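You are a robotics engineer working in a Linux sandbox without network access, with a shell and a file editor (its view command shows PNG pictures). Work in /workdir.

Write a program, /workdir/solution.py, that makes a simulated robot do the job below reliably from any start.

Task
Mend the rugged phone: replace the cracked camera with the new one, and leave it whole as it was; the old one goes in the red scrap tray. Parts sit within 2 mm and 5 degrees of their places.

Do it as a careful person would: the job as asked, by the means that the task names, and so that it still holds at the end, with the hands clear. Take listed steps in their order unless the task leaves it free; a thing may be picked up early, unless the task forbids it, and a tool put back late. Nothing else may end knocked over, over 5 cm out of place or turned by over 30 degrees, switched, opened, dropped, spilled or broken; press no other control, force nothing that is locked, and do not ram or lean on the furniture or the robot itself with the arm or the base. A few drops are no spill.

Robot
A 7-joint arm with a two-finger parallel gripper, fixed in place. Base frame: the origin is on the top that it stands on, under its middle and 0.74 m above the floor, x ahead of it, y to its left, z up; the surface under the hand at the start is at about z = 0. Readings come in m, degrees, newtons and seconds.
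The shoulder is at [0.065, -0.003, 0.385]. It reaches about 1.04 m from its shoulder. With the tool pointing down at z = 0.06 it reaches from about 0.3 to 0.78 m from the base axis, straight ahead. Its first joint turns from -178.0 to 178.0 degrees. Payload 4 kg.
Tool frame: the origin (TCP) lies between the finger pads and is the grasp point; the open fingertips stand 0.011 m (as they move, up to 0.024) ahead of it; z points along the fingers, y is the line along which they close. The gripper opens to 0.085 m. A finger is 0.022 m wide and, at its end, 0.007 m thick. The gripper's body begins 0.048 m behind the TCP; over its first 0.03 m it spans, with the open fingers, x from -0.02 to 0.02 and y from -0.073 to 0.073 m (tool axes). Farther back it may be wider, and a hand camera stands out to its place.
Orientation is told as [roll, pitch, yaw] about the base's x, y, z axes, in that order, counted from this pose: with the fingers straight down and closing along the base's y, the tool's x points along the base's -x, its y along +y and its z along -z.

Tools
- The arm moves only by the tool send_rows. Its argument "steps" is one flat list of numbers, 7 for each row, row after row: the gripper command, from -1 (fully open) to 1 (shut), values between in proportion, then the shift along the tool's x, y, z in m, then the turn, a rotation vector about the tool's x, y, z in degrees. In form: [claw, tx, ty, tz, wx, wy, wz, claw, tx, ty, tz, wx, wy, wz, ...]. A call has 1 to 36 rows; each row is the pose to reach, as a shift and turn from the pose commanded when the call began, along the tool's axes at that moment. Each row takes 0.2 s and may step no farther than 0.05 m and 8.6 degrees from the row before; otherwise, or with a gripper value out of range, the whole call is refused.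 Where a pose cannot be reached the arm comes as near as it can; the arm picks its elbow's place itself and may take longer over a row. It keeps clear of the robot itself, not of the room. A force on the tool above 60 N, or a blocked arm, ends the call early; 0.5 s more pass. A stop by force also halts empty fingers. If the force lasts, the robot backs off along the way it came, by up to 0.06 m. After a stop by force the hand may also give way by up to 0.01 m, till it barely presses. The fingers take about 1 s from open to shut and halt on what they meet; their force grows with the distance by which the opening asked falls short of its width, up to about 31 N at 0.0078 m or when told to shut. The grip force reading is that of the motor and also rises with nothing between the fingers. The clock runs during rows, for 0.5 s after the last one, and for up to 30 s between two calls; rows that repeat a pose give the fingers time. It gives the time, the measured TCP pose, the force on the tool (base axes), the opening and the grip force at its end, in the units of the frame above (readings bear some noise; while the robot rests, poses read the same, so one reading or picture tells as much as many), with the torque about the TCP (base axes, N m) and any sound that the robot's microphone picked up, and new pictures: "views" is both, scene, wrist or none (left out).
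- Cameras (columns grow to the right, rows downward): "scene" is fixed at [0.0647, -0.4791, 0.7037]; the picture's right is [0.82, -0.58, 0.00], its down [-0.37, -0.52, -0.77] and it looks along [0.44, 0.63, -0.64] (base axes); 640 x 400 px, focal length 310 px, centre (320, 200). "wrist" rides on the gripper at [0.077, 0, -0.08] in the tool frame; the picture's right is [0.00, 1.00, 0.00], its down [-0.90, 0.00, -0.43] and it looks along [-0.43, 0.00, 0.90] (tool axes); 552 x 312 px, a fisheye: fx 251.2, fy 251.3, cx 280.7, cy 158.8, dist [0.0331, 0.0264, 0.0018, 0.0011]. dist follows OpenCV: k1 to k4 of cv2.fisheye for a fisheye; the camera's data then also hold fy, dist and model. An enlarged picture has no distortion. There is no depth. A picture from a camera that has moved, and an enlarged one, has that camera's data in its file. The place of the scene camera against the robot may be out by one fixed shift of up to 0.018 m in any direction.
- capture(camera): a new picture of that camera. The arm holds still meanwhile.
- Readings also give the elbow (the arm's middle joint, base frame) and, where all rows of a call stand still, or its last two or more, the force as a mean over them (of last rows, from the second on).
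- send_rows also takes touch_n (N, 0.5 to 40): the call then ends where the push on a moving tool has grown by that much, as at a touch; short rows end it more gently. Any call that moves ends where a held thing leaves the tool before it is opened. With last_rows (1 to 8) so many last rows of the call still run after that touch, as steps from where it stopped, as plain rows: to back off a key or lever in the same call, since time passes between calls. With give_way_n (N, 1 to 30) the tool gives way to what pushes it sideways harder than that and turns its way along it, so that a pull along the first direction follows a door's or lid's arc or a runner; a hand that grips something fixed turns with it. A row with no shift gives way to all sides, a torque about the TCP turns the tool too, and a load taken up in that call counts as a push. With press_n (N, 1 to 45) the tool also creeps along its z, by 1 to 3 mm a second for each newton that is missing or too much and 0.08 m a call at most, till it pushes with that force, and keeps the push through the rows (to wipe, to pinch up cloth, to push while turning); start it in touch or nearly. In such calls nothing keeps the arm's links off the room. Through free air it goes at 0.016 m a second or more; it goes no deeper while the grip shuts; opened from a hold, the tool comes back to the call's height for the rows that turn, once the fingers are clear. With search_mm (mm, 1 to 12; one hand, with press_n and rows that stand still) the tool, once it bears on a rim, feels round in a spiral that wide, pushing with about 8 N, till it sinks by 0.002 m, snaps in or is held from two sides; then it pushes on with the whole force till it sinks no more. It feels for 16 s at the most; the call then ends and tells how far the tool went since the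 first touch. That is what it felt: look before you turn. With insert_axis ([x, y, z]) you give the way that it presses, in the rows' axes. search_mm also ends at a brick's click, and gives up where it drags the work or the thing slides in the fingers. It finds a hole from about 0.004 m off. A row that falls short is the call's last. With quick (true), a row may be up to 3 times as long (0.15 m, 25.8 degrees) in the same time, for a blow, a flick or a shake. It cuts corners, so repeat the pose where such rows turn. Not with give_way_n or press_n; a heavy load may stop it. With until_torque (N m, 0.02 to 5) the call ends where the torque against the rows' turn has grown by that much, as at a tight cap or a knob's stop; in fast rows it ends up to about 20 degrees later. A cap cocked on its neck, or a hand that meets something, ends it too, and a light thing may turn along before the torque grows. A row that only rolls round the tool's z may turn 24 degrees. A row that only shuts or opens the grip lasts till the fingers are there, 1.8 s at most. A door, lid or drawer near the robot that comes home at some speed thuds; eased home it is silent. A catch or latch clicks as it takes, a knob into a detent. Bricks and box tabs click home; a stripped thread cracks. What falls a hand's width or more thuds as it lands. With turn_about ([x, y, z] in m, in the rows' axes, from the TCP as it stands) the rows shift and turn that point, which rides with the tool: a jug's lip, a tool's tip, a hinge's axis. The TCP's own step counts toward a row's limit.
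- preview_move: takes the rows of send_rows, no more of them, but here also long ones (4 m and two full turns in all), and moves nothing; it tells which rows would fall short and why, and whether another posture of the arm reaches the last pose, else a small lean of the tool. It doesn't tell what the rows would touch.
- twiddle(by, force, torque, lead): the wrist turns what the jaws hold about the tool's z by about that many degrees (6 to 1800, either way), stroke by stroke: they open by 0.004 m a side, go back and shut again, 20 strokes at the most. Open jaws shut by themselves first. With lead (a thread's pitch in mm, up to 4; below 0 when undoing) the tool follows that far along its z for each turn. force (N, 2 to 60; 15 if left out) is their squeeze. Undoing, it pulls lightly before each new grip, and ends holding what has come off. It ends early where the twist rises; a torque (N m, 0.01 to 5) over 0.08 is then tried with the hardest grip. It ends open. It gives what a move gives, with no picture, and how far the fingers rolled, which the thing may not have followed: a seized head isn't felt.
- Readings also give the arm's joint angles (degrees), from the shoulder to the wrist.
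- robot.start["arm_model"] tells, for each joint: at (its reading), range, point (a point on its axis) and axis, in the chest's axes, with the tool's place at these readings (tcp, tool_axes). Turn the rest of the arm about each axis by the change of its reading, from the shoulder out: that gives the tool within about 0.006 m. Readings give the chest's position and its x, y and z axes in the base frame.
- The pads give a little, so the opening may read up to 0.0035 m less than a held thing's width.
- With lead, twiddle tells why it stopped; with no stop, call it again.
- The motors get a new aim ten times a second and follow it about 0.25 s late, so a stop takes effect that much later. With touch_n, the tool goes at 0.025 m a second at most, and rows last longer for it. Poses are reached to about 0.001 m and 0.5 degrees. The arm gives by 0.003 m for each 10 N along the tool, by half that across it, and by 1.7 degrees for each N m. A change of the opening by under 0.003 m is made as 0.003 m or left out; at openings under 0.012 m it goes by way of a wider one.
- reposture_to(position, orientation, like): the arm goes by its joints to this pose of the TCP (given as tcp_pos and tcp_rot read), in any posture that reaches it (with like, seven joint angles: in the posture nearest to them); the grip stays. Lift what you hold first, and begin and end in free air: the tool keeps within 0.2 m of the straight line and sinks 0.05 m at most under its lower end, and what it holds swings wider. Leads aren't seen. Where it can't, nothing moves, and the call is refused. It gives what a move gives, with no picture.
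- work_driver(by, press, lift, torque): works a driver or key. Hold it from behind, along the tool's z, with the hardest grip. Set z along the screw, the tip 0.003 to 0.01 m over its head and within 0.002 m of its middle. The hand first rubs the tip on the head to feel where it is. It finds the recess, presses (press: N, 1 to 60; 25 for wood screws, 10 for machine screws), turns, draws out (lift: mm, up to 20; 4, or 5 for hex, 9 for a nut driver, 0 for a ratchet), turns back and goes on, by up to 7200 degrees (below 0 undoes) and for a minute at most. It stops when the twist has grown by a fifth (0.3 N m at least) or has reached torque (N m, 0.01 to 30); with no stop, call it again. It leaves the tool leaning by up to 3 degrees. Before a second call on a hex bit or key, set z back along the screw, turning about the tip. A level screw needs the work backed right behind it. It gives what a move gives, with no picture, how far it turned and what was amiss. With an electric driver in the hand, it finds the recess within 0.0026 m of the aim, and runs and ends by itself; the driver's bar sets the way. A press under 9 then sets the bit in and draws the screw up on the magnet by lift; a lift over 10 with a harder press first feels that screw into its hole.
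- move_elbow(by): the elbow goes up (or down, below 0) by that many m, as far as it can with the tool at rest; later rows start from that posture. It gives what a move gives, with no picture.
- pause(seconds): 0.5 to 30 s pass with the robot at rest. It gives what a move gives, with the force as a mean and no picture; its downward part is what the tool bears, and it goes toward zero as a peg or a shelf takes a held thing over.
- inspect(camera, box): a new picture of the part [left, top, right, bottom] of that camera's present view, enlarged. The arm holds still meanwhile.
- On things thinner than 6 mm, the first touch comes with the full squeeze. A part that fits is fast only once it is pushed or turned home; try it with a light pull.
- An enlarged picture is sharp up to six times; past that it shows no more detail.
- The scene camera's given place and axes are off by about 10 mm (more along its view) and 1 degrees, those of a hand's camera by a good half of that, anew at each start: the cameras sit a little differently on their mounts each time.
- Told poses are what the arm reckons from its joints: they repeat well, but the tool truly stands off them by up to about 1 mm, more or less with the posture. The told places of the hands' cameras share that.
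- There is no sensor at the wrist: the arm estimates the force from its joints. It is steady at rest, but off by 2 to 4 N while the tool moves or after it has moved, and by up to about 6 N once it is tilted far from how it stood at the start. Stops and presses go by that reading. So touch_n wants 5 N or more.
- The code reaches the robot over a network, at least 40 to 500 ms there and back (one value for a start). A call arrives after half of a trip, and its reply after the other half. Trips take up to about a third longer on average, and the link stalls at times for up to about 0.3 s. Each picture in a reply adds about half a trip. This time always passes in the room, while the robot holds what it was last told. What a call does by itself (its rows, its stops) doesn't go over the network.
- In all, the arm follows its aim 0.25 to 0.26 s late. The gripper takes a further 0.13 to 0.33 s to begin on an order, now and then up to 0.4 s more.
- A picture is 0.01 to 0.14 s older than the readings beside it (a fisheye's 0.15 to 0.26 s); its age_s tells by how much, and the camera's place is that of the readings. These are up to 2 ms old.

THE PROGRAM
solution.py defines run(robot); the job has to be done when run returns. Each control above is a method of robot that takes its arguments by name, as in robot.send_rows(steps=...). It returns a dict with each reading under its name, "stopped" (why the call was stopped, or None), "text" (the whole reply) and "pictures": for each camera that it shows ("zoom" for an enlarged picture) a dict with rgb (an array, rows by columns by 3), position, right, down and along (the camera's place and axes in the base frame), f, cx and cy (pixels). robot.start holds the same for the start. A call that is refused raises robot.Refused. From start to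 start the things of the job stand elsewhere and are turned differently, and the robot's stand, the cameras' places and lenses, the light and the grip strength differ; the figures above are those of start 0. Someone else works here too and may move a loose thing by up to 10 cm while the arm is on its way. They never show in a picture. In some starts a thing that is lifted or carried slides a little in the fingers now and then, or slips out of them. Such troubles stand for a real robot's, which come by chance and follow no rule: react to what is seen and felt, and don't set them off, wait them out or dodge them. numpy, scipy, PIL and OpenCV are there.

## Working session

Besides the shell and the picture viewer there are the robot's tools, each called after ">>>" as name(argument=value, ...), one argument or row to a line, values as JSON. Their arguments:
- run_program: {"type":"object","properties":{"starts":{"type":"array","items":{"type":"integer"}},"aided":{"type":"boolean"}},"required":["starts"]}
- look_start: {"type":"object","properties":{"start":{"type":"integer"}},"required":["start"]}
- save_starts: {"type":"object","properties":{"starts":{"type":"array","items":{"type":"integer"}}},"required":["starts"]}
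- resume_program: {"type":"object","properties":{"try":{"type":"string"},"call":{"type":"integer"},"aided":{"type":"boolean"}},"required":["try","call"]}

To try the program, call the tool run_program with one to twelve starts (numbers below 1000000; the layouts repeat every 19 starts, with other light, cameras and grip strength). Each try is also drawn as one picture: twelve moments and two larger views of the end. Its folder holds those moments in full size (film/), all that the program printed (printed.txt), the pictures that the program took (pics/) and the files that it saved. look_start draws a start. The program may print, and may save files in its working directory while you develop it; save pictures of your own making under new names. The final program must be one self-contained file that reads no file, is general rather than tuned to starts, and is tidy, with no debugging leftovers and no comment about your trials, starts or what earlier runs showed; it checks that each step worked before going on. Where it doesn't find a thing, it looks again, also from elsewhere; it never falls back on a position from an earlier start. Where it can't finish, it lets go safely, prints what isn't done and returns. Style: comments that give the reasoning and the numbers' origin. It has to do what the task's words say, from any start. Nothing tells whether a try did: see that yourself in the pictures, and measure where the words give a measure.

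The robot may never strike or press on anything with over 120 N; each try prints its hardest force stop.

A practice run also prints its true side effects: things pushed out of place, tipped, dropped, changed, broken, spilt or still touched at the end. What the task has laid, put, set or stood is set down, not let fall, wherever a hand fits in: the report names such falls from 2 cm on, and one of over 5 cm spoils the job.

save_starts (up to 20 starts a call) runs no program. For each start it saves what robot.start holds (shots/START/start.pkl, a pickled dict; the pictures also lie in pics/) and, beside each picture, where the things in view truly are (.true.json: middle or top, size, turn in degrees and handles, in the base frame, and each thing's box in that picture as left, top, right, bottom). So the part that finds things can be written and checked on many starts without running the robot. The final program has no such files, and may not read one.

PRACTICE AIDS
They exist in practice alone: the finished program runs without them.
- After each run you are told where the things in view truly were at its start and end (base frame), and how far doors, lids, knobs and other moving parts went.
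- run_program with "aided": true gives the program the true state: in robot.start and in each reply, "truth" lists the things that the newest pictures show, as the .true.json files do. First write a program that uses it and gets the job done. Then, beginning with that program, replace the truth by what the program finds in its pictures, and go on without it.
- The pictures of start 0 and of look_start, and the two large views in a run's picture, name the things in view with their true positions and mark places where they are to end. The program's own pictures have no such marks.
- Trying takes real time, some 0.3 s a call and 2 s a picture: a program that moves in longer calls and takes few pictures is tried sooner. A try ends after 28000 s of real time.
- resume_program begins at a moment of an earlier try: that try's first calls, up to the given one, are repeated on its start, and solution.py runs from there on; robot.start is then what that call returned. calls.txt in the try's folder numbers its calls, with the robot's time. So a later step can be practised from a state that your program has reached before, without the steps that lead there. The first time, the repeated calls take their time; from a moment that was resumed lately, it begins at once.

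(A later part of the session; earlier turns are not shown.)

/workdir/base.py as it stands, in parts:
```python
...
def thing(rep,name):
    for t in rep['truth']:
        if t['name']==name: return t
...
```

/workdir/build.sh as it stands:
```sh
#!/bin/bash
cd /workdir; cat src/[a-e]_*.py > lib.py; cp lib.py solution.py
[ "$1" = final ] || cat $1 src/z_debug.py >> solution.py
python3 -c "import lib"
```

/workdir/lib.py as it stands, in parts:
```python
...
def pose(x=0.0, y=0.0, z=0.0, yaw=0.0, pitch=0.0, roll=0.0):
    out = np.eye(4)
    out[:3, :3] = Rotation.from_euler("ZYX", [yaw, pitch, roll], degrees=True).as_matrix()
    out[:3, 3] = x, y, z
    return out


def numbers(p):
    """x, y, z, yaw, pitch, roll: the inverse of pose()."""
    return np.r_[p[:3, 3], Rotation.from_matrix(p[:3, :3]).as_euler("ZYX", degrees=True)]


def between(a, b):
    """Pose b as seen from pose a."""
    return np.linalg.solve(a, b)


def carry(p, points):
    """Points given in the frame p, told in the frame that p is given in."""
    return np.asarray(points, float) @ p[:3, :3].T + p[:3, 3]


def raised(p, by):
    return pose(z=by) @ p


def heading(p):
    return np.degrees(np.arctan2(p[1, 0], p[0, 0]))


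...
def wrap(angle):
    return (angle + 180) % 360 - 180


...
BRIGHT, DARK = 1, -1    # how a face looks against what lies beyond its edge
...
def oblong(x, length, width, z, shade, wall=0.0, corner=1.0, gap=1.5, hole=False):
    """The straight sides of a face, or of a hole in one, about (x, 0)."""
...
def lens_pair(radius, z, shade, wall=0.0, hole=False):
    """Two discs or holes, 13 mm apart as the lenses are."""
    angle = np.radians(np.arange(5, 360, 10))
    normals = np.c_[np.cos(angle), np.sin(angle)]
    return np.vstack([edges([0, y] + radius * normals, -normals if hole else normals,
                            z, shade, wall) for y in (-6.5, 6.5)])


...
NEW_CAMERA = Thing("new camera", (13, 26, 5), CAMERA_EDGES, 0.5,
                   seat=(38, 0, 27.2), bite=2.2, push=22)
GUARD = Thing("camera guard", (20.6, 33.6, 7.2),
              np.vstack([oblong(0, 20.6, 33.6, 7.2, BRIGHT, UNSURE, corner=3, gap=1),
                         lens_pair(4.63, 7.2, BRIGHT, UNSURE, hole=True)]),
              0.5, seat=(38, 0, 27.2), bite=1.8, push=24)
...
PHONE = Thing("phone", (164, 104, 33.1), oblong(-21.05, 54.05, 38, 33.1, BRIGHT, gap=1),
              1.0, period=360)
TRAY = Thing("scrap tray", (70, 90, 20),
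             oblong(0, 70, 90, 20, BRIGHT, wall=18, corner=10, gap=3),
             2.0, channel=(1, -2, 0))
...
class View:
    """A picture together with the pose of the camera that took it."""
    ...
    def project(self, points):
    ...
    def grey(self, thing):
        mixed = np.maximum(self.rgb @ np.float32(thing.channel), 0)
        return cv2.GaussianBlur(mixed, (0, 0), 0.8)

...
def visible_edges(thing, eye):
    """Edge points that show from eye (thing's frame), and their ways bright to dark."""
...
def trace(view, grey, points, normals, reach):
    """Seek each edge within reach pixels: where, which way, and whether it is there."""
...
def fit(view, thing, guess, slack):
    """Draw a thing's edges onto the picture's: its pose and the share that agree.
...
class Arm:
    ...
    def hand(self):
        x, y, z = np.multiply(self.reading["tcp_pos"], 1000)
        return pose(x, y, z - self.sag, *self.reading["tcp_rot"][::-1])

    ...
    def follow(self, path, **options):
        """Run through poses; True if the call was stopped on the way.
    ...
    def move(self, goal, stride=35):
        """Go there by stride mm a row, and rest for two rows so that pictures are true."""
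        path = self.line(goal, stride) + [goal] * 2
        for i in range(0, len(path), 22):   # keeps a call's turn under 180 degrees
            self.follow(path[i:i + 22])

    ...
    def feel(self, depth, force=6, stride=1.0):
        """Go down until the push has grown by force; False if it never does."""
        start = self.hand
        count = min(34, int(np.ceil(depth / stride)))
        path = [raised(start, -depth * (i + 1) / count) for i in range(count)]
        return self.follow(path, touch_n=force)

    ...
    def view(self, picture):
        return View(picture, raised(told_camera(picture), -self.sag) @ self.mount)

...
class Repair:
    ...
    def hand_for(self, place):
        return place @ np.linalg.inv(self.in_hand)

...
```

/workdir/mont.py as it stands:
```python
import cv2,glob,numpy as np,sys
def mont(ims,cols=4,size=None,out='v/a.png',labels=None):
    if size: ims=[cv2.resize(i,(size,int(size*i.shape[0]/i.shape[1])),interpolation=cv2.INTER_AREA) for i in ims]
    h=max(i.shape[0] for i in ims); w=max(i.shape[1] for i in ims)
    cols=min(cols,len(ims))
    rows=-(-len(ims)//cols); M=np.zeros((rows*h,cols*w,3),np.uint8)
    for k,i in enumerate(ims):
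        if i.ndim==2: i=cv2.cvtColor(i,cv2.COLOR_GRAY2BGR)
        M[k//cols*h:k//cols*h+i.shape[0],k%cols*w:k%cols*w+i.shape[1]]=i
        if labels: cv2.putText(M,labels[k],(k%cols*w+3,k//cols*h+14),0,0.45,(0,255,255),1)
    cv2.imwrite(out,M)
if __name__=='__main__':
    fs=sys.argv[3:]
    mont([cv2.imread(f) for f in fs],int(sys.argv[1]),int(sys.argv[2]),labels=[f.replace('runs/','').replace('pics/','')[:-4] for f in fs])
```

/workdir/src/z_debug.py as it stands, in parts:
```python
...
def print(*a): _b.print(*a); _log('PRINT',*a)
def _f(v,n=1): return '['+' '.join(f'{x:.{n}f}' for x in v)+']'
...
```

>>> resume_program(
  try="runs/011_start4",
  call=101,
  aided=true,
)

```text
start 4: the program ran to its end; ended at 200 s after 29 calls; force stops 0; side effects: rp camera is still touched; picture: runs/012_start4/film.png
truly, at the start (base frame, m): clamped phone middle [0.561, -0.183, 0.019], turned -162.0 degrees; new camera middle [0.675, -0.194, 0.017], turned -162.0 degrees; camera guard middle [0.573, -0.22, 0.031], turned -162.0 degrees; rugged cover middle [0.561, -0.183, 0.032], turned -162.0 degrees; scrap top [0.431, -0.267, 0.009], turned -162.0 degrees; long battery middle [0.28, -0.253, 0.016], turned 180.0 degrees; red silicone pad middle [0.205, -0.327, 0.017], turned 180.0 degrees; red scrap tray middle [0.431, -0.267, 0.015], turned -162.0 degrees; parts board middle [0.187, -0.253, 0.007], turned 180.0 degrees; new screen middle [0.205, -0.18, 0.016], turned 180.0 degrees; open handset middle [0.115, -0.327, 0.017], turned 180.0 degrees; blue silicone pad middle [0.115, -0.18, 0.016], turned 180.0 degrees; leaflet middle [0.618, -0.473, 0.133], turned -175.0 degrees; green job board middle [0.561, -0.183, 0.007], turned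 -162.0 degrees; leaflet middle [-0.005, -0.514, 0.133], turned 180.0 degrees; press base middle [-0.005, -0.245, 0.025], turned 180.0 degrees
truly, at the end (base frame, m): clamped phone middle [0.561, -0.184, 0.019], turned -162.0 degrees; new camera middle [0.571, -0.22, 0.035], turned -162.0 degrees; camera guard middle [0.443, -0.172, 0.009], turned -162.0 degrees; rugged cover middle [0.511, -0.022, 0.005], turned -162.0 degrees; cracked camera middle [0.431, -0.267, 0.012], turned -162.0 degrees; scrap top [0.431, -0.267, 0.009], turned -162.0 degrees; green job board middle [0.561, -0.183, 0.007], turned -162.0 degrees; red scrap tray middle [0.431, -0.267, 0.015], turned -162.0 degrees; leaflet middle [0.618, -0.473, 0.133], turned -175.0 degrees; long battery middle [0.28, -0.253, 0.016], turned 180.0 degrees; new screen middle [0.205, -0.18, 0.016], turned 180.0 degrees; red silicone pad middle [0.205, -0.327, 0.017], turned 180.0 degrees; parts board middle [0.187, -0.253, 0.007], turned 180.0 degrees
(0, 0, 0) [37.51 0.78 62.29 -0.20 0.40 0.30]
(0, 0, 0) [37.51 0.78 62.79 -0.20 0.40 0.30]
(0, 0, 0) [37.64 0.85 62.49 -0.20 0.40 0.30]
(0, 0, 0) [37.55 0.56 62.59 -0.20 0.40 0.30]
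(0, 0, 0) [37.83 0.79 62.29 -0.20 0.40 0.30]
(0.2, 0, 0) [37.70 0.72 62.59 -0.20 0.40 0.30]
(0.2, 0, 0) [37.89 0.66 62.19 -0.20 0.40 0.30]
(0.2, 0, 0) [37.93 0.44 61.99 -0.20 0.40 0.30]
(0.2, 0, 0) [38.12 0.70 61.99 -0.20 0.40 0.30]
(0.2, 0, 0) [38.84 0.68 61.99 -0.20 0.40 0.30]
(0, -0.2, 0) [38.88 0.46 62.39 -0.20 0.40 0.30]
(0, -0.2, 0) [39.16 0.37 62.29 -0.20 0.40 0.30]
(0, -0.2, 0) [39.07 0.40 61.99 -0.20 0.40 0.30]
(0, -0.2, 0) [39.07 0.08 62.49 -0.20 0.40 0.30]
(0, -0.2, 0) [38.60 -0.09 62.29 -0.20 0.40 0.30]
(0, 0, 0) [38.73 -0.02 62.49 -0.20 0.40 0.30]
(0, 0, 0) [38.60 -0.09 62.49 -0.20 0.40 0.30]
(0, 0, 0) [38.60 -0.09 62.49 -0.20 0.40 0.30]
(-0.3, 0, 0) [38.60 -0.09 62.49 -0.20 0.40 0.30]
(-0.3, 0, 0) [38.60 -0.09 62.49 -0.20 0.40 0.30]
(-0.3, 0, 0) [37.65 0.22 62.49 -0.20 0.40 0.30]
(-0.3, 0, 0) [37.65 0.22 62.39 -0.20 0.40 0.30]
(-0.3, 0, 0) [37.31 -0.20 62.29 -0.20 0.30 0.30]
(-0.3, 0, 0) [37.21 -0.17 62.19 -0.20 0.40 0.30]
(0, 0, -1.2) [37.18 -0.26 60.99 -0.20 0.40 0.30]
(0, 0, -1.2) [37.37 -0.33 59.89 -0.20 0.40 0.30]
(0, 0, -1.2) [37.18 -0.26 58.89 -0.20 0.40 0.30]
(0, 0, -1.2) [37.21 -0.17 57.89 -0.20 0.40 0.30]
```

```bash
cd /workdir && cat > x1.py <<'EOF'

def run(robot):
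    rep=robot.capture(camera="wrist"); robot.start={**robot.start,'pictures':rep['pictures']}
    import pickle
    if 'arm_model' not in robot.start: robot.start['arm_model']=pickle.load(open('/workdir/shots/4/start.pkl','rb'))['arm_model']
    j=Repair(robot); arm=j.arm; _S['job']=j
    arm.mount=pose(0.49,3.46,-10.91,0.09,-0.27,0.18); arm.sag=0.11; arm.opening=0
    j.where[PHONE]=pose(560.01,-183.78,0,-72.40); j.held=NEW_CAMERA; j.in_hand=pose(0.88,-1.13,-25.45,0.30,-0.11,-0.40)
    seat=j.seat(NEW_CAMERA)
    def part(): return _f(numbers(between(seat,arm.hand@j.in_hand)),2)
    for o in [(0,0),(0.5,0),(1,0),(1.5,0),(-0.5,0),(-1,0),(-1.5,0),(0,0.5),(0,1),(0,1.5),(0,-0.5),(0,-1),(0,-1.5)]:
        arm.move(j.hand_for(seat@pose(*o,4)),3); a=part()
        arm.feel(8,6); print(o,a,part(),arm.reading['ft_force'],arm.reading.get('heard'))
        arm.move(raised(arm.hand,5),2)
    arm.move(j.hand_for(seat@pose(1.3,1.3,4)),3); arm.feel(8,6); print(part())
    arm.follow([arm.hand]*3,press_n=22,search_mm=4); print(part(),arm.reading['text'][:700])
EOF
./build.sh x1.py
```

```text
(no output)
```

>>> resume_program(
  try="runs/011_start4",
  call=101,
  aided=true,
)

```text
start 4: the program ran to its end; ended at 247 s after 43 calls; force stops 0; side effects: rp camera is still touched; picture: runs/013_start4/film.png
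truly, at the start (base frame, m): clamped phone middle [0.561, -0.183, 0.019], turned -162.0 degrees; new camera middle [0.675, -0.194, 0.017], turned -162.0 degrees; camera guard middle [0.573, -0.22, 0.031], turned -162.0 degrees; rugged cover middle [0.561, -0.183, 0.032], turned -162.0 degrees; scrap top [0.431, -0.267, 0.009], turned -162.0 degrees; long battery middle [0.28, -0.253, 0.016], turned 180.0 degrees; red silicone pad middle [0.205, -0.327, 0.017], turned 180.0 degrees; red scrap tray middle [0.431, -0.267, 0.015], turned -162.0 degrees; parts board middle [0.187, -0.253, 0.007], turned 180.0 degrees; new screen middle [0.205, -0.18, 0.016], turned 180.0 degrees; open handset middle [0.115, -0.327, 0.017], turned 180.0 degrees; blue silicone pad middle [0.115, -0.18, 0.016], turned 180.0 degrees; leaflet middle [0.618, -0.473, 0.133], turned -175.0 degrees; green job board middle [0.561, -0.183, 0.007], turned -162.0 degrees; leaflet middle [-0.005, -0.514, 0.133], turned 180.0 degrees; press base middle [-0.005, -0.245, 0.025], turned 180.0 degrees
truly, at the end (base frame, m): clamped phone middle [0.562, -0.184, 0.019], turned -162.0 degrees; new camera middle [0.573, -0.22, 0.031], turned -163.0 degrees; camera guard middle [0.443, -0.172, 0.009], turned -162.0 degrees; rugged cover middle [0.511, -0.022, 0.005], turned -162.0 degrees; cracked camera middle [0.431, -0.267, 0.012], turned -162.0 degrees; scrap top [0.431, -0.267, 0.009], turned -162.0 degrees; green job board middle [0.562, -0.184, 0.007], turned -162.0 degrees; red scrap tray middle [0.431, -0.267, 0.015], turned -162.0 degrees; leaflet middle [0.618, -0.473, 0.133], turned -175.0 degrees; long battery middle [0.28, -0.253, 0.016], turned 180.0 degrees; new screen middle [0.205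, -0.18, 0.016], turned 180.0 degrees; red silicone pad middle [0.205, -0.327, 0.017], turned 180.0 degrees; parts board middle [0.187, -0.253, 0.007], turned 180.0 degrees
(0, 0) [0.49 -0.31 3.93 -0.40 0.29 -0.10] [0.75 0.04 1.63 -0.40 0.19 -0.10] [0.4, -0.5, 2.0] None
(0.5, 0) [0.68 0.12 3.93 0.10 -0.41 0.30] [0.92 0.03 1.33 0.10 -0.31 0.30] [0.2, -1.1, 3.1] None
(1, 0) [0.59 -0.42 4.14 0.10 -0.21 -0.20] [0.71 0.28 1.54 0.10 -0.21 -0.20] [0.0, 0.4, 3.5] None
(1.5, 0) [1.77 -0.07 3.83 0.10 0.19 -0.10] [0.84 0.11 1.53 0.10 0.29 -0.10] [-0.1, 1.2, 3.3] None
(-0.5, 0) [-0.42 0.31 4.03 0.10 0.19 -0.10] [0.18 0.54 1.73 0.10 0.19 -0.10] [1.2, -1.3, 2.2] None
(-1, 0) [-0.78 -0.50 3.93 -0.20 -0.11 0.10] [0.12 0.37 1.53 -0.20 -0.11 0.10] [1.2, -0.6, 2.3] None
(-1.5, 0) [-1.56 0.69 4.73 -0.20 -0.11 0.10] [-0.34 0.38 1.63 -0.30 -0.21 -0.00] [0.3, -2.8, 2.7] None
(0, 0.5) [0.26 0.13 4.83 0.30 -0.11 0.10] [0.26 0.44 1.53 0.30 -0.11 0.10] [0.2, 0.1, 1.7] None
(0, 1) [0.24 1.07 3.83 -0.20 -0.11 0.10] [0.34 0.72 1.53 -0.20 -0.11 0.10] [0.0, -0.4, 0.9] None
(0, 1.5) [0.18 1.56 4.03 -0.20 0.49 -0.30] [0.23 0.71 1.63 -0.20 0.49 -0.30] [-0.7, -1.2, 1.5] None
(0, -0.5) [-0.17 -0.26 3.83 0.30 -0.11 0.10] [0.32 0.32 1.53 0.30 -0.11 0.10] [0.0, -0.1, 2.6] None
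(0, -1) [-0.21 -0.68 4.03 -0.20 -0.11 0.10] [0.23 -0.29 1.43 -0.20 -0.11 0.10] [0.9, 0.3, 1.7] None
(0, -1.5) [0.61 -1.77 4.33 0.30 -0.11 0.10] [0.24 -0.24 1.53 0.30 -0.11 0.20] [2.7, 0.3, 1.2] None
[0.77 0.66 1.74 -0.20 -0.01 -0.40]
[0.98 0.15 1.22 0.20 -0.02 0.70] t: 247.2
tcp_pos: [0.5723, -0.2199, 0.054]
tcp_rot: [1.1, 0.1, -72.5]
ft_force: [4.1, 2.6, 8.4]
mean force: [-0.51, 0.59, 8.88]
ft_torque: [-0.01, 0.1, -0.03]
grip_width: 0.026
gripper_force: 39.3
joint angles: [-46.4, 67.6, -44.1, 82.1, 53.7, 51.7, 94.1]
elbow: [0.322, -0.286, 0.549]
joints allow a turn about the tool's z of: [350.0, -90.0]
the tool went since the first touch: [-0.0011, -0.0004, -0.0002]
chest position: [-0.0, 0.0001, 0.3847]
chest axes: [[1.0, 0.0, 0.0001], [0.0, 1.0, -0.0001], [-0.0001, 0.0001, 1.0]]
```

```bash
cd /workdir && cat > ov.py <<'EOF'
import sys,glob,json,pickle,cv2,numpy as np
from lib import *
from mont import mont
THINGS={t.name:t for t in globals().values() if isinstance(t,Thing)}
def load(f):
    p=json.load(open(f[:-4]+'.json')); p['rgb']=cv2.imread(f)[...,::-1]; return p
def zooms(run):
    fs=sorted(glob.glob(run+'/pics/*_zoom.png'),key=lambda f:int(f.split('/')[-1].split('_')[0]))
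    ns=[int(l.split()[0]) for l in open(run+'/calls.txt') if 'inspect' in l]
    return dict(zip(ns,fs))
def best(run,n):
    F=[f for f in pickle.load(open(run+'/fits.pkl','rb')) if f[0]==n]
    return max(F,key=lambda f:f[6]) if F else None
def draw(view,thing,where):
    im=np.ascontiguousarray(view.rgb[...,::-1].astype(np.uint8))
    pts,nor=visible_edges(thing,between(where,view.camera)[:3,3])
    for u,v in view.project(carry(where,pts)): cv2.circle(im,(int(u*8),int(v*8)),8,(255,0,255),-1,cv2.LINE_AA,3)
    return im
if __name__=='__main__':
    ims=[];labs=[]
    for a in sys.argv[3:]:
        if a.startswith('runs'): run=a; Z=zooms(run); continue
        n=int(a); f=best(run,n); p=load(Z[n])
        ims.append(draw(View(p,f[2]),THINGS[f[1]],f[5]) if f else np.ascontiguousarray(p['rgb'][...,::-1])); labs.append(f'{run[5:]} {n} '+(f'{f[6]:.2f}' if f else ''))
    mont(ims,int(sys.argv[1]),int(sys.argv[2]),labels=labs)
EOF
head -c 600 runs/011_start4/pics/060_zoom.json; python3 ov.py 3 520 runs/011_start4 50 55 68 91 96 65
```

```text
{"position": [0.5575, -0.1799, 0.1603], "right": [0.9534, 0.3016, 0.0072], "down": [0.2695, -0.8624, 0.4285], "along": [0.1355, -0.4066, -0.9036], "f": 979.3, "cx": 278.9, "cy": 418.2, "age_s": 0.214}
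```

View /workdir/v/a.png

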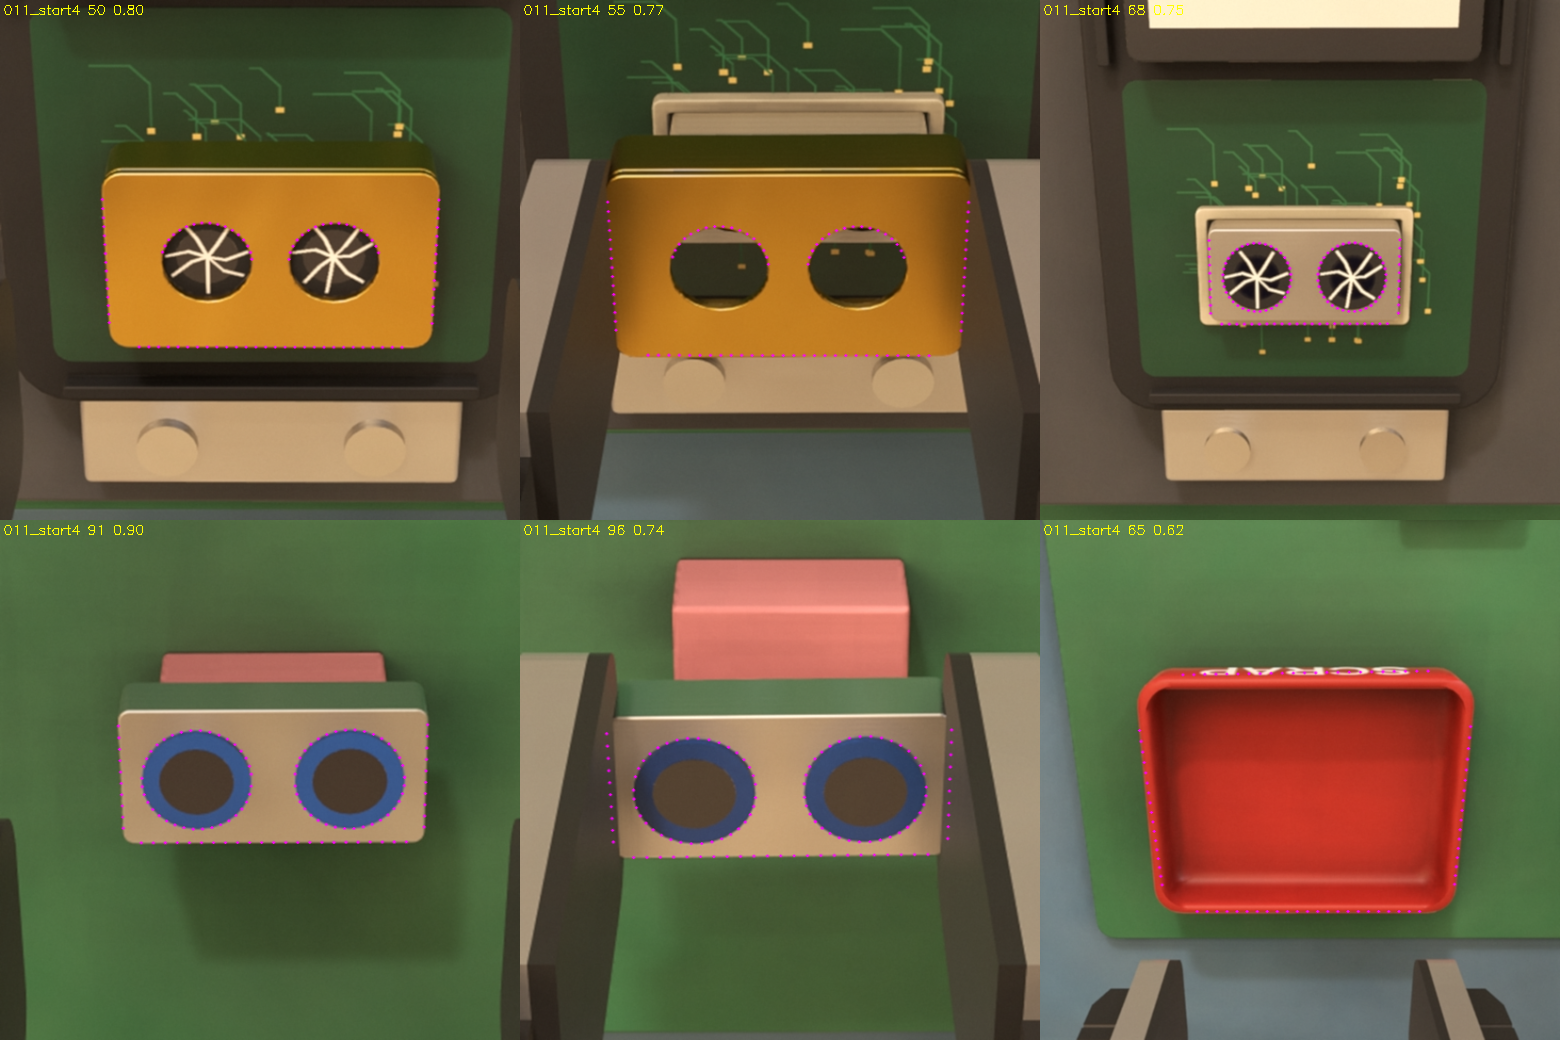

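```bash
cd /workdir && cat > geo3.py <<'EOF'
from ov import *
import dataclasses,re
def offs(view,thing,where,E):
    pts=E[:,:3]; nor=np.c_[E[:,3:5],np.zeros(len(E))]
    scale=view.picture['f']/between(view.camera,where)[2,3]
    found,across,clear=trace(view,view.grey(thing),carry(where,pts),(nor*E[:,5:6])@where[:3,:3].T,max(3,1.5*thing.grain*scale))
    a=view.project(carry(where,pts)); b=view.project(carry(where,pts+nor*0.1))
    d=np.sum((found-a)*across,1)/np.sum((b-a)*across,1)*0.1
    return f'{np.median(d[clear]) if clear.any() else 9:5.2f}({clear.mean():.1f})'
for run in sorted(glob.glob('runs/011_*')):
    Z=zooms(run); log=open(run+'/log.txt').read()
    for n in Z:
        f=best(run,n)
        if not f or f[1] in('cover','phone'): continue
        th=THINGS[f[1]]; v=View(load(Z[n]),f[2]); held='hand' in re.search(rf'^{n}    see.*',log,re.M).group(0)
        w=f[5]
        if th is TRAY: w=fit(v,th,pose(*w[:2,3],5,heading(w)),(0.01,0.01))[0]
        L,W,H=th.size
        E=oblong(0,L,W,H,BRIGHT,corner=3 if th is not TRAY else 10,gap=1)
        s=[offs(v,th,w,E[(E[:,3]==a)&(E[:,4]==b)]) for a,b in((1,0),(-1,0),(0,1),(0,-1))]
        if th is not TRAY:
            E=lens_pair(4.63,7.2,BRIGHT,hole=True) if th is GUARD else lens_pair(4.65,5.8,DARK)
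            s+=[offs(v,th,w,E[m]) for m in(E[:,0]>3,E[:,0]<-3,abs(E[:,0])<2)]
        print(run[-6:],n,th.name[:8].ljust(8),'H' if held else ' ',*s,round(w[2,3],1))
EOF
python3 geo3.py; grep -A12 '"red scrap tray"' shots/4/pics/000_scene.true.json | tr -d '\n ' | head -c 400
```

```text
start4 47 camera g    0.07(1.0)  0.08(1.0)  0.05(0.9)  0.06(1.0)  0.11(0.9)  0.06(0.8)  0.12(1.0) 27.2
start4 50 camera g    0.04(1.0)  0.04(1.0)  0.03(1.0)  0.04(1.0)  0.07(0.9)  0.04(0.9)  0.06(1.0) 26.9
start4 55 camera g H  0.04(1.0)  0.06(1.0)  0.02(1.0)  0.03(1.0) -0.07(1.0)  0.06(1.0) -0.08(0.9) 36.5
start4 59 camera g H  0.04(1.0)  0.11(0.9)  0.02(0.9)  0.03(1.0)  0.03(1.0)  0.03(1.0) -0.05(1.0) 12.6
start4 65 scrap tr   -2.09(1.0)  1.80(0.8) -1.02(0.9)  0.10(1.0) 5.0
start4 68 cracked     0.12(0.9) -0.01(1.0)  0.03(1.0) -0.00(1.0) -0.19(0.7) -0.02(0.9) -0.03(1.0) 27.0
start4 71 cracked     0.04(1.0) -0.01(1.0)  0.03(1.0)  0.01(1.0) -0.04(1.0)  0.25(0.8)  0.00(1.0) 27.0
start4 76 cracked  H  0.04(1.0)  0.00(1.0) -0.51(0.9) -0.51(0.7) -0.05(0.9)  0.30(0.8) -0.02(1.0) 39.2
start4 80 cracked  H  0.03(1.0)  0.01(1.0) -0.51(1.0) -0.51(0.4) -0.03(1.0)  0.33(0.8) -0.02(1.0) 16.6
start4 87 new came    0.04(1.0)  0.08(1.0)  0.04(1.0)  0.03(1.0) -0.05(1.0)  0.09(0.9) -0.04(1.0) 14.2
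start4 91 new came    0.04(1.0)  0.01(1.0)  0.03(1.0)  0.04(1.0) -0.04(1.0)  0.27(0.9) -0.02(0.9) 14.0
start4 96 new came H  0.04(1.0)  0.01(1.0) -0.49(0.6) -0.47(1.0) -0.04(1.0)  0.31(0.9) -0.02(1.0) 26.6
start4 102 new came H  0.04(1.0)  0.00(1.0) -0.51(0.7) -0.50(0.9) -0.05(1.0)  0.32(0.8) -0.02(1.0) 36.6
start4 116 new came H  0.04(0.9) -0.01(1.0) -0.50(0.7) -0.50(0.7) -0.04(0.9)  0.31(0.8) -0.02(1.0) 28.7
start4 120 new came    0.03(1.0) -0.01(0.9)  0.01(1.0)  0.01(1.0) -0.03(1.0)  0.26(0.9) -0.02(1.0) 27.2
start4 123 camera g    0.06(1.0)  0.12(1.0)  0.05(1.0)  0.06(1.0)  0.09(0.8)  0.05(1.0)  0.10(1.0) 4.7
start4 127 camera g    0.04(1.0)  0.06(1.0)  0.02(1.0)  0.04(1.0)  0.06(1.0)  0.04(0.9)  0.06(1.0) 4.8
start4 132 camera g H  0.04(1.0)  0.11(1.0)  0.03(1.0)  0.02(1.0)  0.02(0.9)  0.04(0.9) -0.09(0.9) 14.7
start4 138 camera g H  0.05(0.9)  0.14(1.0)  0.03(1.0)  0.02(0.9) -0.08(0.9)  0.02(0.9) -0.05(0.9) 37.0
start4 152 camera g H  0.04(1.0)  0.08(1.0)  0.02(1.0)  0.02(1.0)  0.05(0.9)  0.02(1.0) -0.03(0.9) 26.2
start4 156 camera g    0.04(1.0)  0.02(1.0)  0.03(1.0)  0.04(1.0)  0.06(1.0)  0.03(1.0)  0.05(0.9) 26.8
start5 44 camera g    0.05(1.0)  0.00(1.0)  0.05(1.0)  0.04(1.0)  0.04(1.0)  0.05(0.9)  0.06(1.0) 27.5
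start5 47 camera g    0.04(1.0) -0.03(1.0)  0.03(1.0)  0.03(1.0)  0.02(0.9)  0.03(1.0)  0.03(1.0) 27.2
start5 53 camera g H  0.04(0.9) -0.12(1.0)  0.02(1.0)  0.02(1.0) -0.00(0.9)  0.05(0.8) -0.05(0.9) 38.0
start5 57 camera g H  0.04(1.0)  0.04(1.0)  0.03(1.0)  0.02(1.0) -0.04(1.0)  0.05(1.0) -0.09(1.0) 12.6
start5 63 scrap tr   -3.02(0.9)  1.00(0.5)  0.05(1.0) -1.04(1.0) 5.0
start5 66 cracked     0.08(1.0) -0.08(0.9)  0.02(1.0) -0.00(0.7) -0.18(0.9) -0.00(1.0) -0.01(1.0) 27.2
start5 69 cracked     0.02(1.0) -0.05(1.0)  0.02(1.0)  0.00(1.0) -0.03(1.0)  0.26(1.0) -0.00(1.0) 27.4
start5 74 cracked  H  0.03(1.0) -0.03(0.9) -0.52(0.9) -0.51(0.6) -0.03(1.0)  0.33(0.9) -0.01(1.0) 39.3
start5 78 cracked  H  0.03(1.0) -0.04(1.0) -0.52(0.9) -0.50(1.0) -0.03(1.0)  0.35(0.9) -0.01(1.0) 16.0
start5 85 new came    0.02(1.0)  0.03(0.9)  0.03(1.0)  0.02(1.0) -0.02(1.0)  0.13(0.8) -0.01(1.0) 14.2
start5 89 new came    0.02(1.0) -0.01(1.0)  0.03(1.0)  0.01(1.0) -0.01(1.0)  0.28(0.9) -0.01(1.0) 14.1
start5 94 new came H  0.03(1.0) -0.02(1.0) -0.50(0.9) -0.50(0.9) -0.03(1.0)  0.34(1.0) -0.02(1.0) 25.6
start5 100 new came H  0.03(1.0) -0.03(1.0) -0.51(0.9) -0.49(0.9) -0.03(1.0)  0.35(0.9) -0.01(1.0) 37.7
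start5 107 new came H  0.03(1.0) -0.05(1.0) -0.51(1.0) -0.49(0.9) -0.03(1.0)  0.34(0.9) -0.01(1.0) 28.8
start5 111 new came    0.02(1.0) -0.05(1.0)  0.02(1.0) -0.00(0.9) -0.03(1.0)  0.30(0.9)  0.00(1.0) 27.2
start5 114 camera g    0.06(1.0)  0.02(1.0)  0.05(0.9)  0.05(1.0) -0.02(1.0)  0.05(1.0)  0.05(1.0) 4.9
start5 118 camera g    0.05(1.0) -0.01(1.0)  0.02(1.0)  0.03(1.0) -0.01(1.0)  0.03(0.9)  0.03(1.0) 4.8
start5 123 camera g H  0.04(1.0)  0.04(1.0)  0.02(0.9)  0.02(1.0) -0.03(0.9)  0.02(0.9) -0.05(1.0) 15.5
start5 129 camera g H  0.07(1.0)  0.09(1.0)  0.03(0.9)  0.02(1.0) -0.04(1.0)  0.04(1.0) -0.12(1.0) 37.2
start5 138 camera g H  0.04(1.0)  0.04(1.0)  0.02(0.9)  0.03(1.0)  0.02(0.9)  0.03(1.0) -0.02(0.8) 26.9
start5 142 camera g    0.04(1.0) -0.03(1.0)  0.03(1.0)  0.03(1.0)  0.00(0.9)  0.03(1.0)  0.02(1.0) 27.1
start6 41 camera g    0.06(1.0)  0.08(1.0)  0.06(1.0)  0.06(1.0)  0.12(0.8)  0.06(1.0)  0.08(0.8) 27.3
start6 44 camera g    0.05(1.0)  0.05(1.0)  0.03(0.9)  0.04(1.0)  0.07(0.9)  0.04(0.9)  0.05(1.0) 27.2
start6 53 camera g H  0.06(0.8)  0.17(0.8)  0.03(1.0)  0.03(0.9) -0.07(1.0)  0.04(1.0) -0.07(1.0) 37.0
start6 57 camera g H  0.05(1.0)  0.12(1.0)  0.01(0.9)  0.03(0.9)  0.04(1.0)  0.04(0.9) -0.09(1.0) 13.3
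start6 63 scrap tr   -3.39(0.7)  1.59(0.7) -1.08(1.0)  0.11(1.0) 5.0
start6 66 cracked     0.03(0.7)  0.05(1.0)  0.02(1.0)  0.02(1.0) -0.02(1.0)  0.13(0.8) -0.01(1.0) 26.9
start6 69 cracked     0.04(1.0)  0.02(1.0)  0.01(1.0)  0.02(1.0) -0.04(1.0)  0.30(0.9) -0.01(1.0) 27.1
start6 74 cracked  H  0.01(0.3)  0.03(0.9) -0.48(0.7) -0.50(0.7) -0.04(1.0)  0.39(0.8) -0.02(1.0) 39.7
start6 78 cracked  H  0.05(1.0)  0.02(1.0) -0.46(0.9) -0.50(0.7) -0.05(0.9)  0.37(0.8) -0.02(1.0) 15.7
start6 85 new came    0.05(1.0)  0.05(1.0)  0.04(1.0)  0.03(1.0) -0.05(0.9)  0.13(0.9) -0.04(1.0) 13.4
start6 89 new came    0.03(1.0)  0.02(0.9)  0.02(1.0)  0.03(1.0) -0.04(1.0)  0.31(0.9) -0.02(1.0) 13.9
start6 95 new came H  0.04(1.0)  0.01(1.0) -0.68(0.3) -0.68(0.1) -0.05(1.0)  0.40(0.8) -0.02(1.0) 25.2
start6 101 new came H  0.04(1.0)  0.02(1.0) -0.68(0.4)  0.08(0.1) -0.05(1.0)  0.39(0.7) -0.02(1.0) 36.3
{"time_s":0.0,"things":[{"name":"clampedphone","centre":[0.561,-0.183,0.019],"size":[0.104,0.164,0.028],"yaw":-162.0,"tilt":0,"foot_top_z":[0.005,0.033],"box":[150,295,195,341]},{"name":"newcamera","centre":[0.675,-0.194,0.017],"size":[0.026,0.013,0.005],"yaw":-162.0,"tilt":0,"foot_top_z":[0.014,0.019],"box":[139,308,149,314]},{"name":"cameraguard","centre":[0.573,-0.22,0.031],"size":[0.034,0.021,
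```

```bash
cd /workdir && cat > lay.py <<'EOF'
from ov import *
def truth(s):
    T={}
    for f in glob.glob(f'shots/{s}/pics/*.true.json'):
        for t in json.load(open(f))['things']: T.setdefault(t['name'],[]).append(t)
    return T
if __name__=='__main__':
  for k,v in truth(4).items(): print(k,v[0].get('size'),v[0].get('foot_top_z'))
  for s in range(19):
    T=truth(s); c=T['rugged cover'][0]; P=pose(c['centre'][0]*1e3,c['centre'][1]*1e3,0,c['yaw']+90)
    rel=lambda t: np.round(carry(np.linalg.inv(P),np.array(t['centre'])*1e3)[:2]).astype(int).tolist()
    print(s,'base',np.round(carry(np.linalg.inv(P),[60,0,0])[:2]),*[f"{n.split()[-1]} {rel(T[n][0])}" for n in('green job board','new camera','red scrap tray','red silicone pad','parts board') if n in T],'leaf',min([(rel(t),round(wrap(t['yaw']-c['yaw']))) for t in T['leaflet']],key=lambda r:np.hypot(*r[0])),sorted(set(T)-set(truth(4))))
EOF
python3 lay.py
```

```text
clamped phone [0.104, 0.164, 0.028] [0.005, 0.033]
new camera [0.026, 0.013, 0.005] [0.014, 0.019]
camera guard [0.034, 0.021, 0.007] [0.027, 0.035]
rugged cover [0.058, 0.122, 0.01] [0.027, 0.037]
scrap [0.084, 0.064] None
long battery [0.033, 0.08, 0.004] [0.014, 0.018]
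red silicone pad [0.059, 0.124, 0.005] [0.014, 0.019]
red scrap tray [0.09, 0.07, 0.02] [0.005, 0.025]
parts board [0.23, 0.296, 0.014] [0.0, 0.014]
new screen [0.059, 0.124, 0.004] [0.014, 0.018]
open handset [0.059, 0.124, 0.007] [0.014, 0.021]
blue silicone pad [0.059, 0.124, 0.004] [0.014, 0.018]
leaflet [0.42, 0.193, 0.265] [0.0, 0.265]
green job board [0.44, 0.19, 0.014] [0.0, 0.014]
press base [0.128, 0.16, 0.05] [0.0, 0.05]Traceback (most recent call last):
  File "/workdir/lay.py", line 12, in <module>
    print(s,'base',np.round(carry(np.linalg.inv(P),[60,0,0])[:2]),*[f"{n.split()[-1]} {rel(T[n][0])}" for n in('green job board','new camera','red scrap tray','red silicone pad','parts board') if n in T],'leaf',min([(rel(t),round(wrap(t['yaw']-c['yaw']))) for t in T['leaflet']],key=lambda r:np.hypot(*r[0])),sorted(set(T)-set(truth(4))))
                                                                                                                                                                                                                                                                         ~^^^^^^^^^^^
KeyError: 'leaflet'
```

```bash
cd /workdir && sed -i "s/for t in T\['leaflet'\]\],key/for t in T.get('leaflet',[])],default=None,key/" lay.py && python3 lay.py | tail -n 19
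```

```text
0 base [-164. -568.] board [0, 0] camera [45, 106] leaf None []
1 base [-238. -562.] board [0, 0] camera [46, 105] tray [40, -150] pad [107, -367] board [32, -381] leaf None []
2 base [-338. -574.] board [0, 0] camera [44, 106] tray [40, -150] leaf None []
3 base [-167. -569.] board [0, 0] camera [45, 106] tray [41, -151] pad [107, -373] board [32, -388] leaf ([264, 28], 4) ['cracked camera']
4 base [-329. -420.] board [0, 0] camera [46, 105] tray [40, -150] pad [27, -383] board [-49, -377] leaf ([293, -35], -13) []
5 base [-173. -546.] camera [45, 105] tray [40, -150] pad [144, -391] board [70, -409] leaf ([268, 17], -6) ['cracked camera']
6 base [-231. -523.] board [0, 0] camera [43, 106] tray [41, -149] leaf None []
7 base [-330. -422.] board [0, 0] camera [46, 105] tray [39, -151] leaf ([292, 4], -19) ['cracked camera']
8 base [ -86. -516.] board [0, 0] camera [46, 104] tray [39, -150] leaf ([253, 98], -3) []
9 base [-320. -614.] board [0, 0] camera [45, 104] tray [39, -151] board [-17, -423] leaf None []
10 base [-268. -463.] leaf None []
11 base [-162. -639.] camera [45, 105] tray [41, -150] pad [154, -354] board [81, -376] leaf None []
12 base [-189. -440.] board [0, 0] camera [44, 105] tray [40, -150] leaf None ['cracked camera']
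13 base [-137. -569.] board [0, 0] camera [44, 105] tray [41, -150] board [90, -408] leaf ([239, -25], 6) []
14 base [-257. -532.] board [0, 0] camera [46, 104] tray [-46, 146] leaf None ['cracked camera']
15 base [-136. -591.] board [0, 0] camera [46, 104] tray [40, -150] pad [165, -334] board [95, -362] leaf ([256, 82], 5) []
16 base [-207. -518.] board [0, 0] camera [44, 105] tray [41, -150] pad [83, -366] board [9, -382] leaf ([255, -25], -2) ['cracked camera']
17 base [-362. -448.] board [0, 0] camera [45, 105] tray [40, -150] pad [7, -397] board [-70, -391] leaf ([276, -99], -12) ['cracked camera']
18 base [-290. -530.] board [0, 0] camera [45, 105] tray [39, -150] leaf None ['cracked camera']
```

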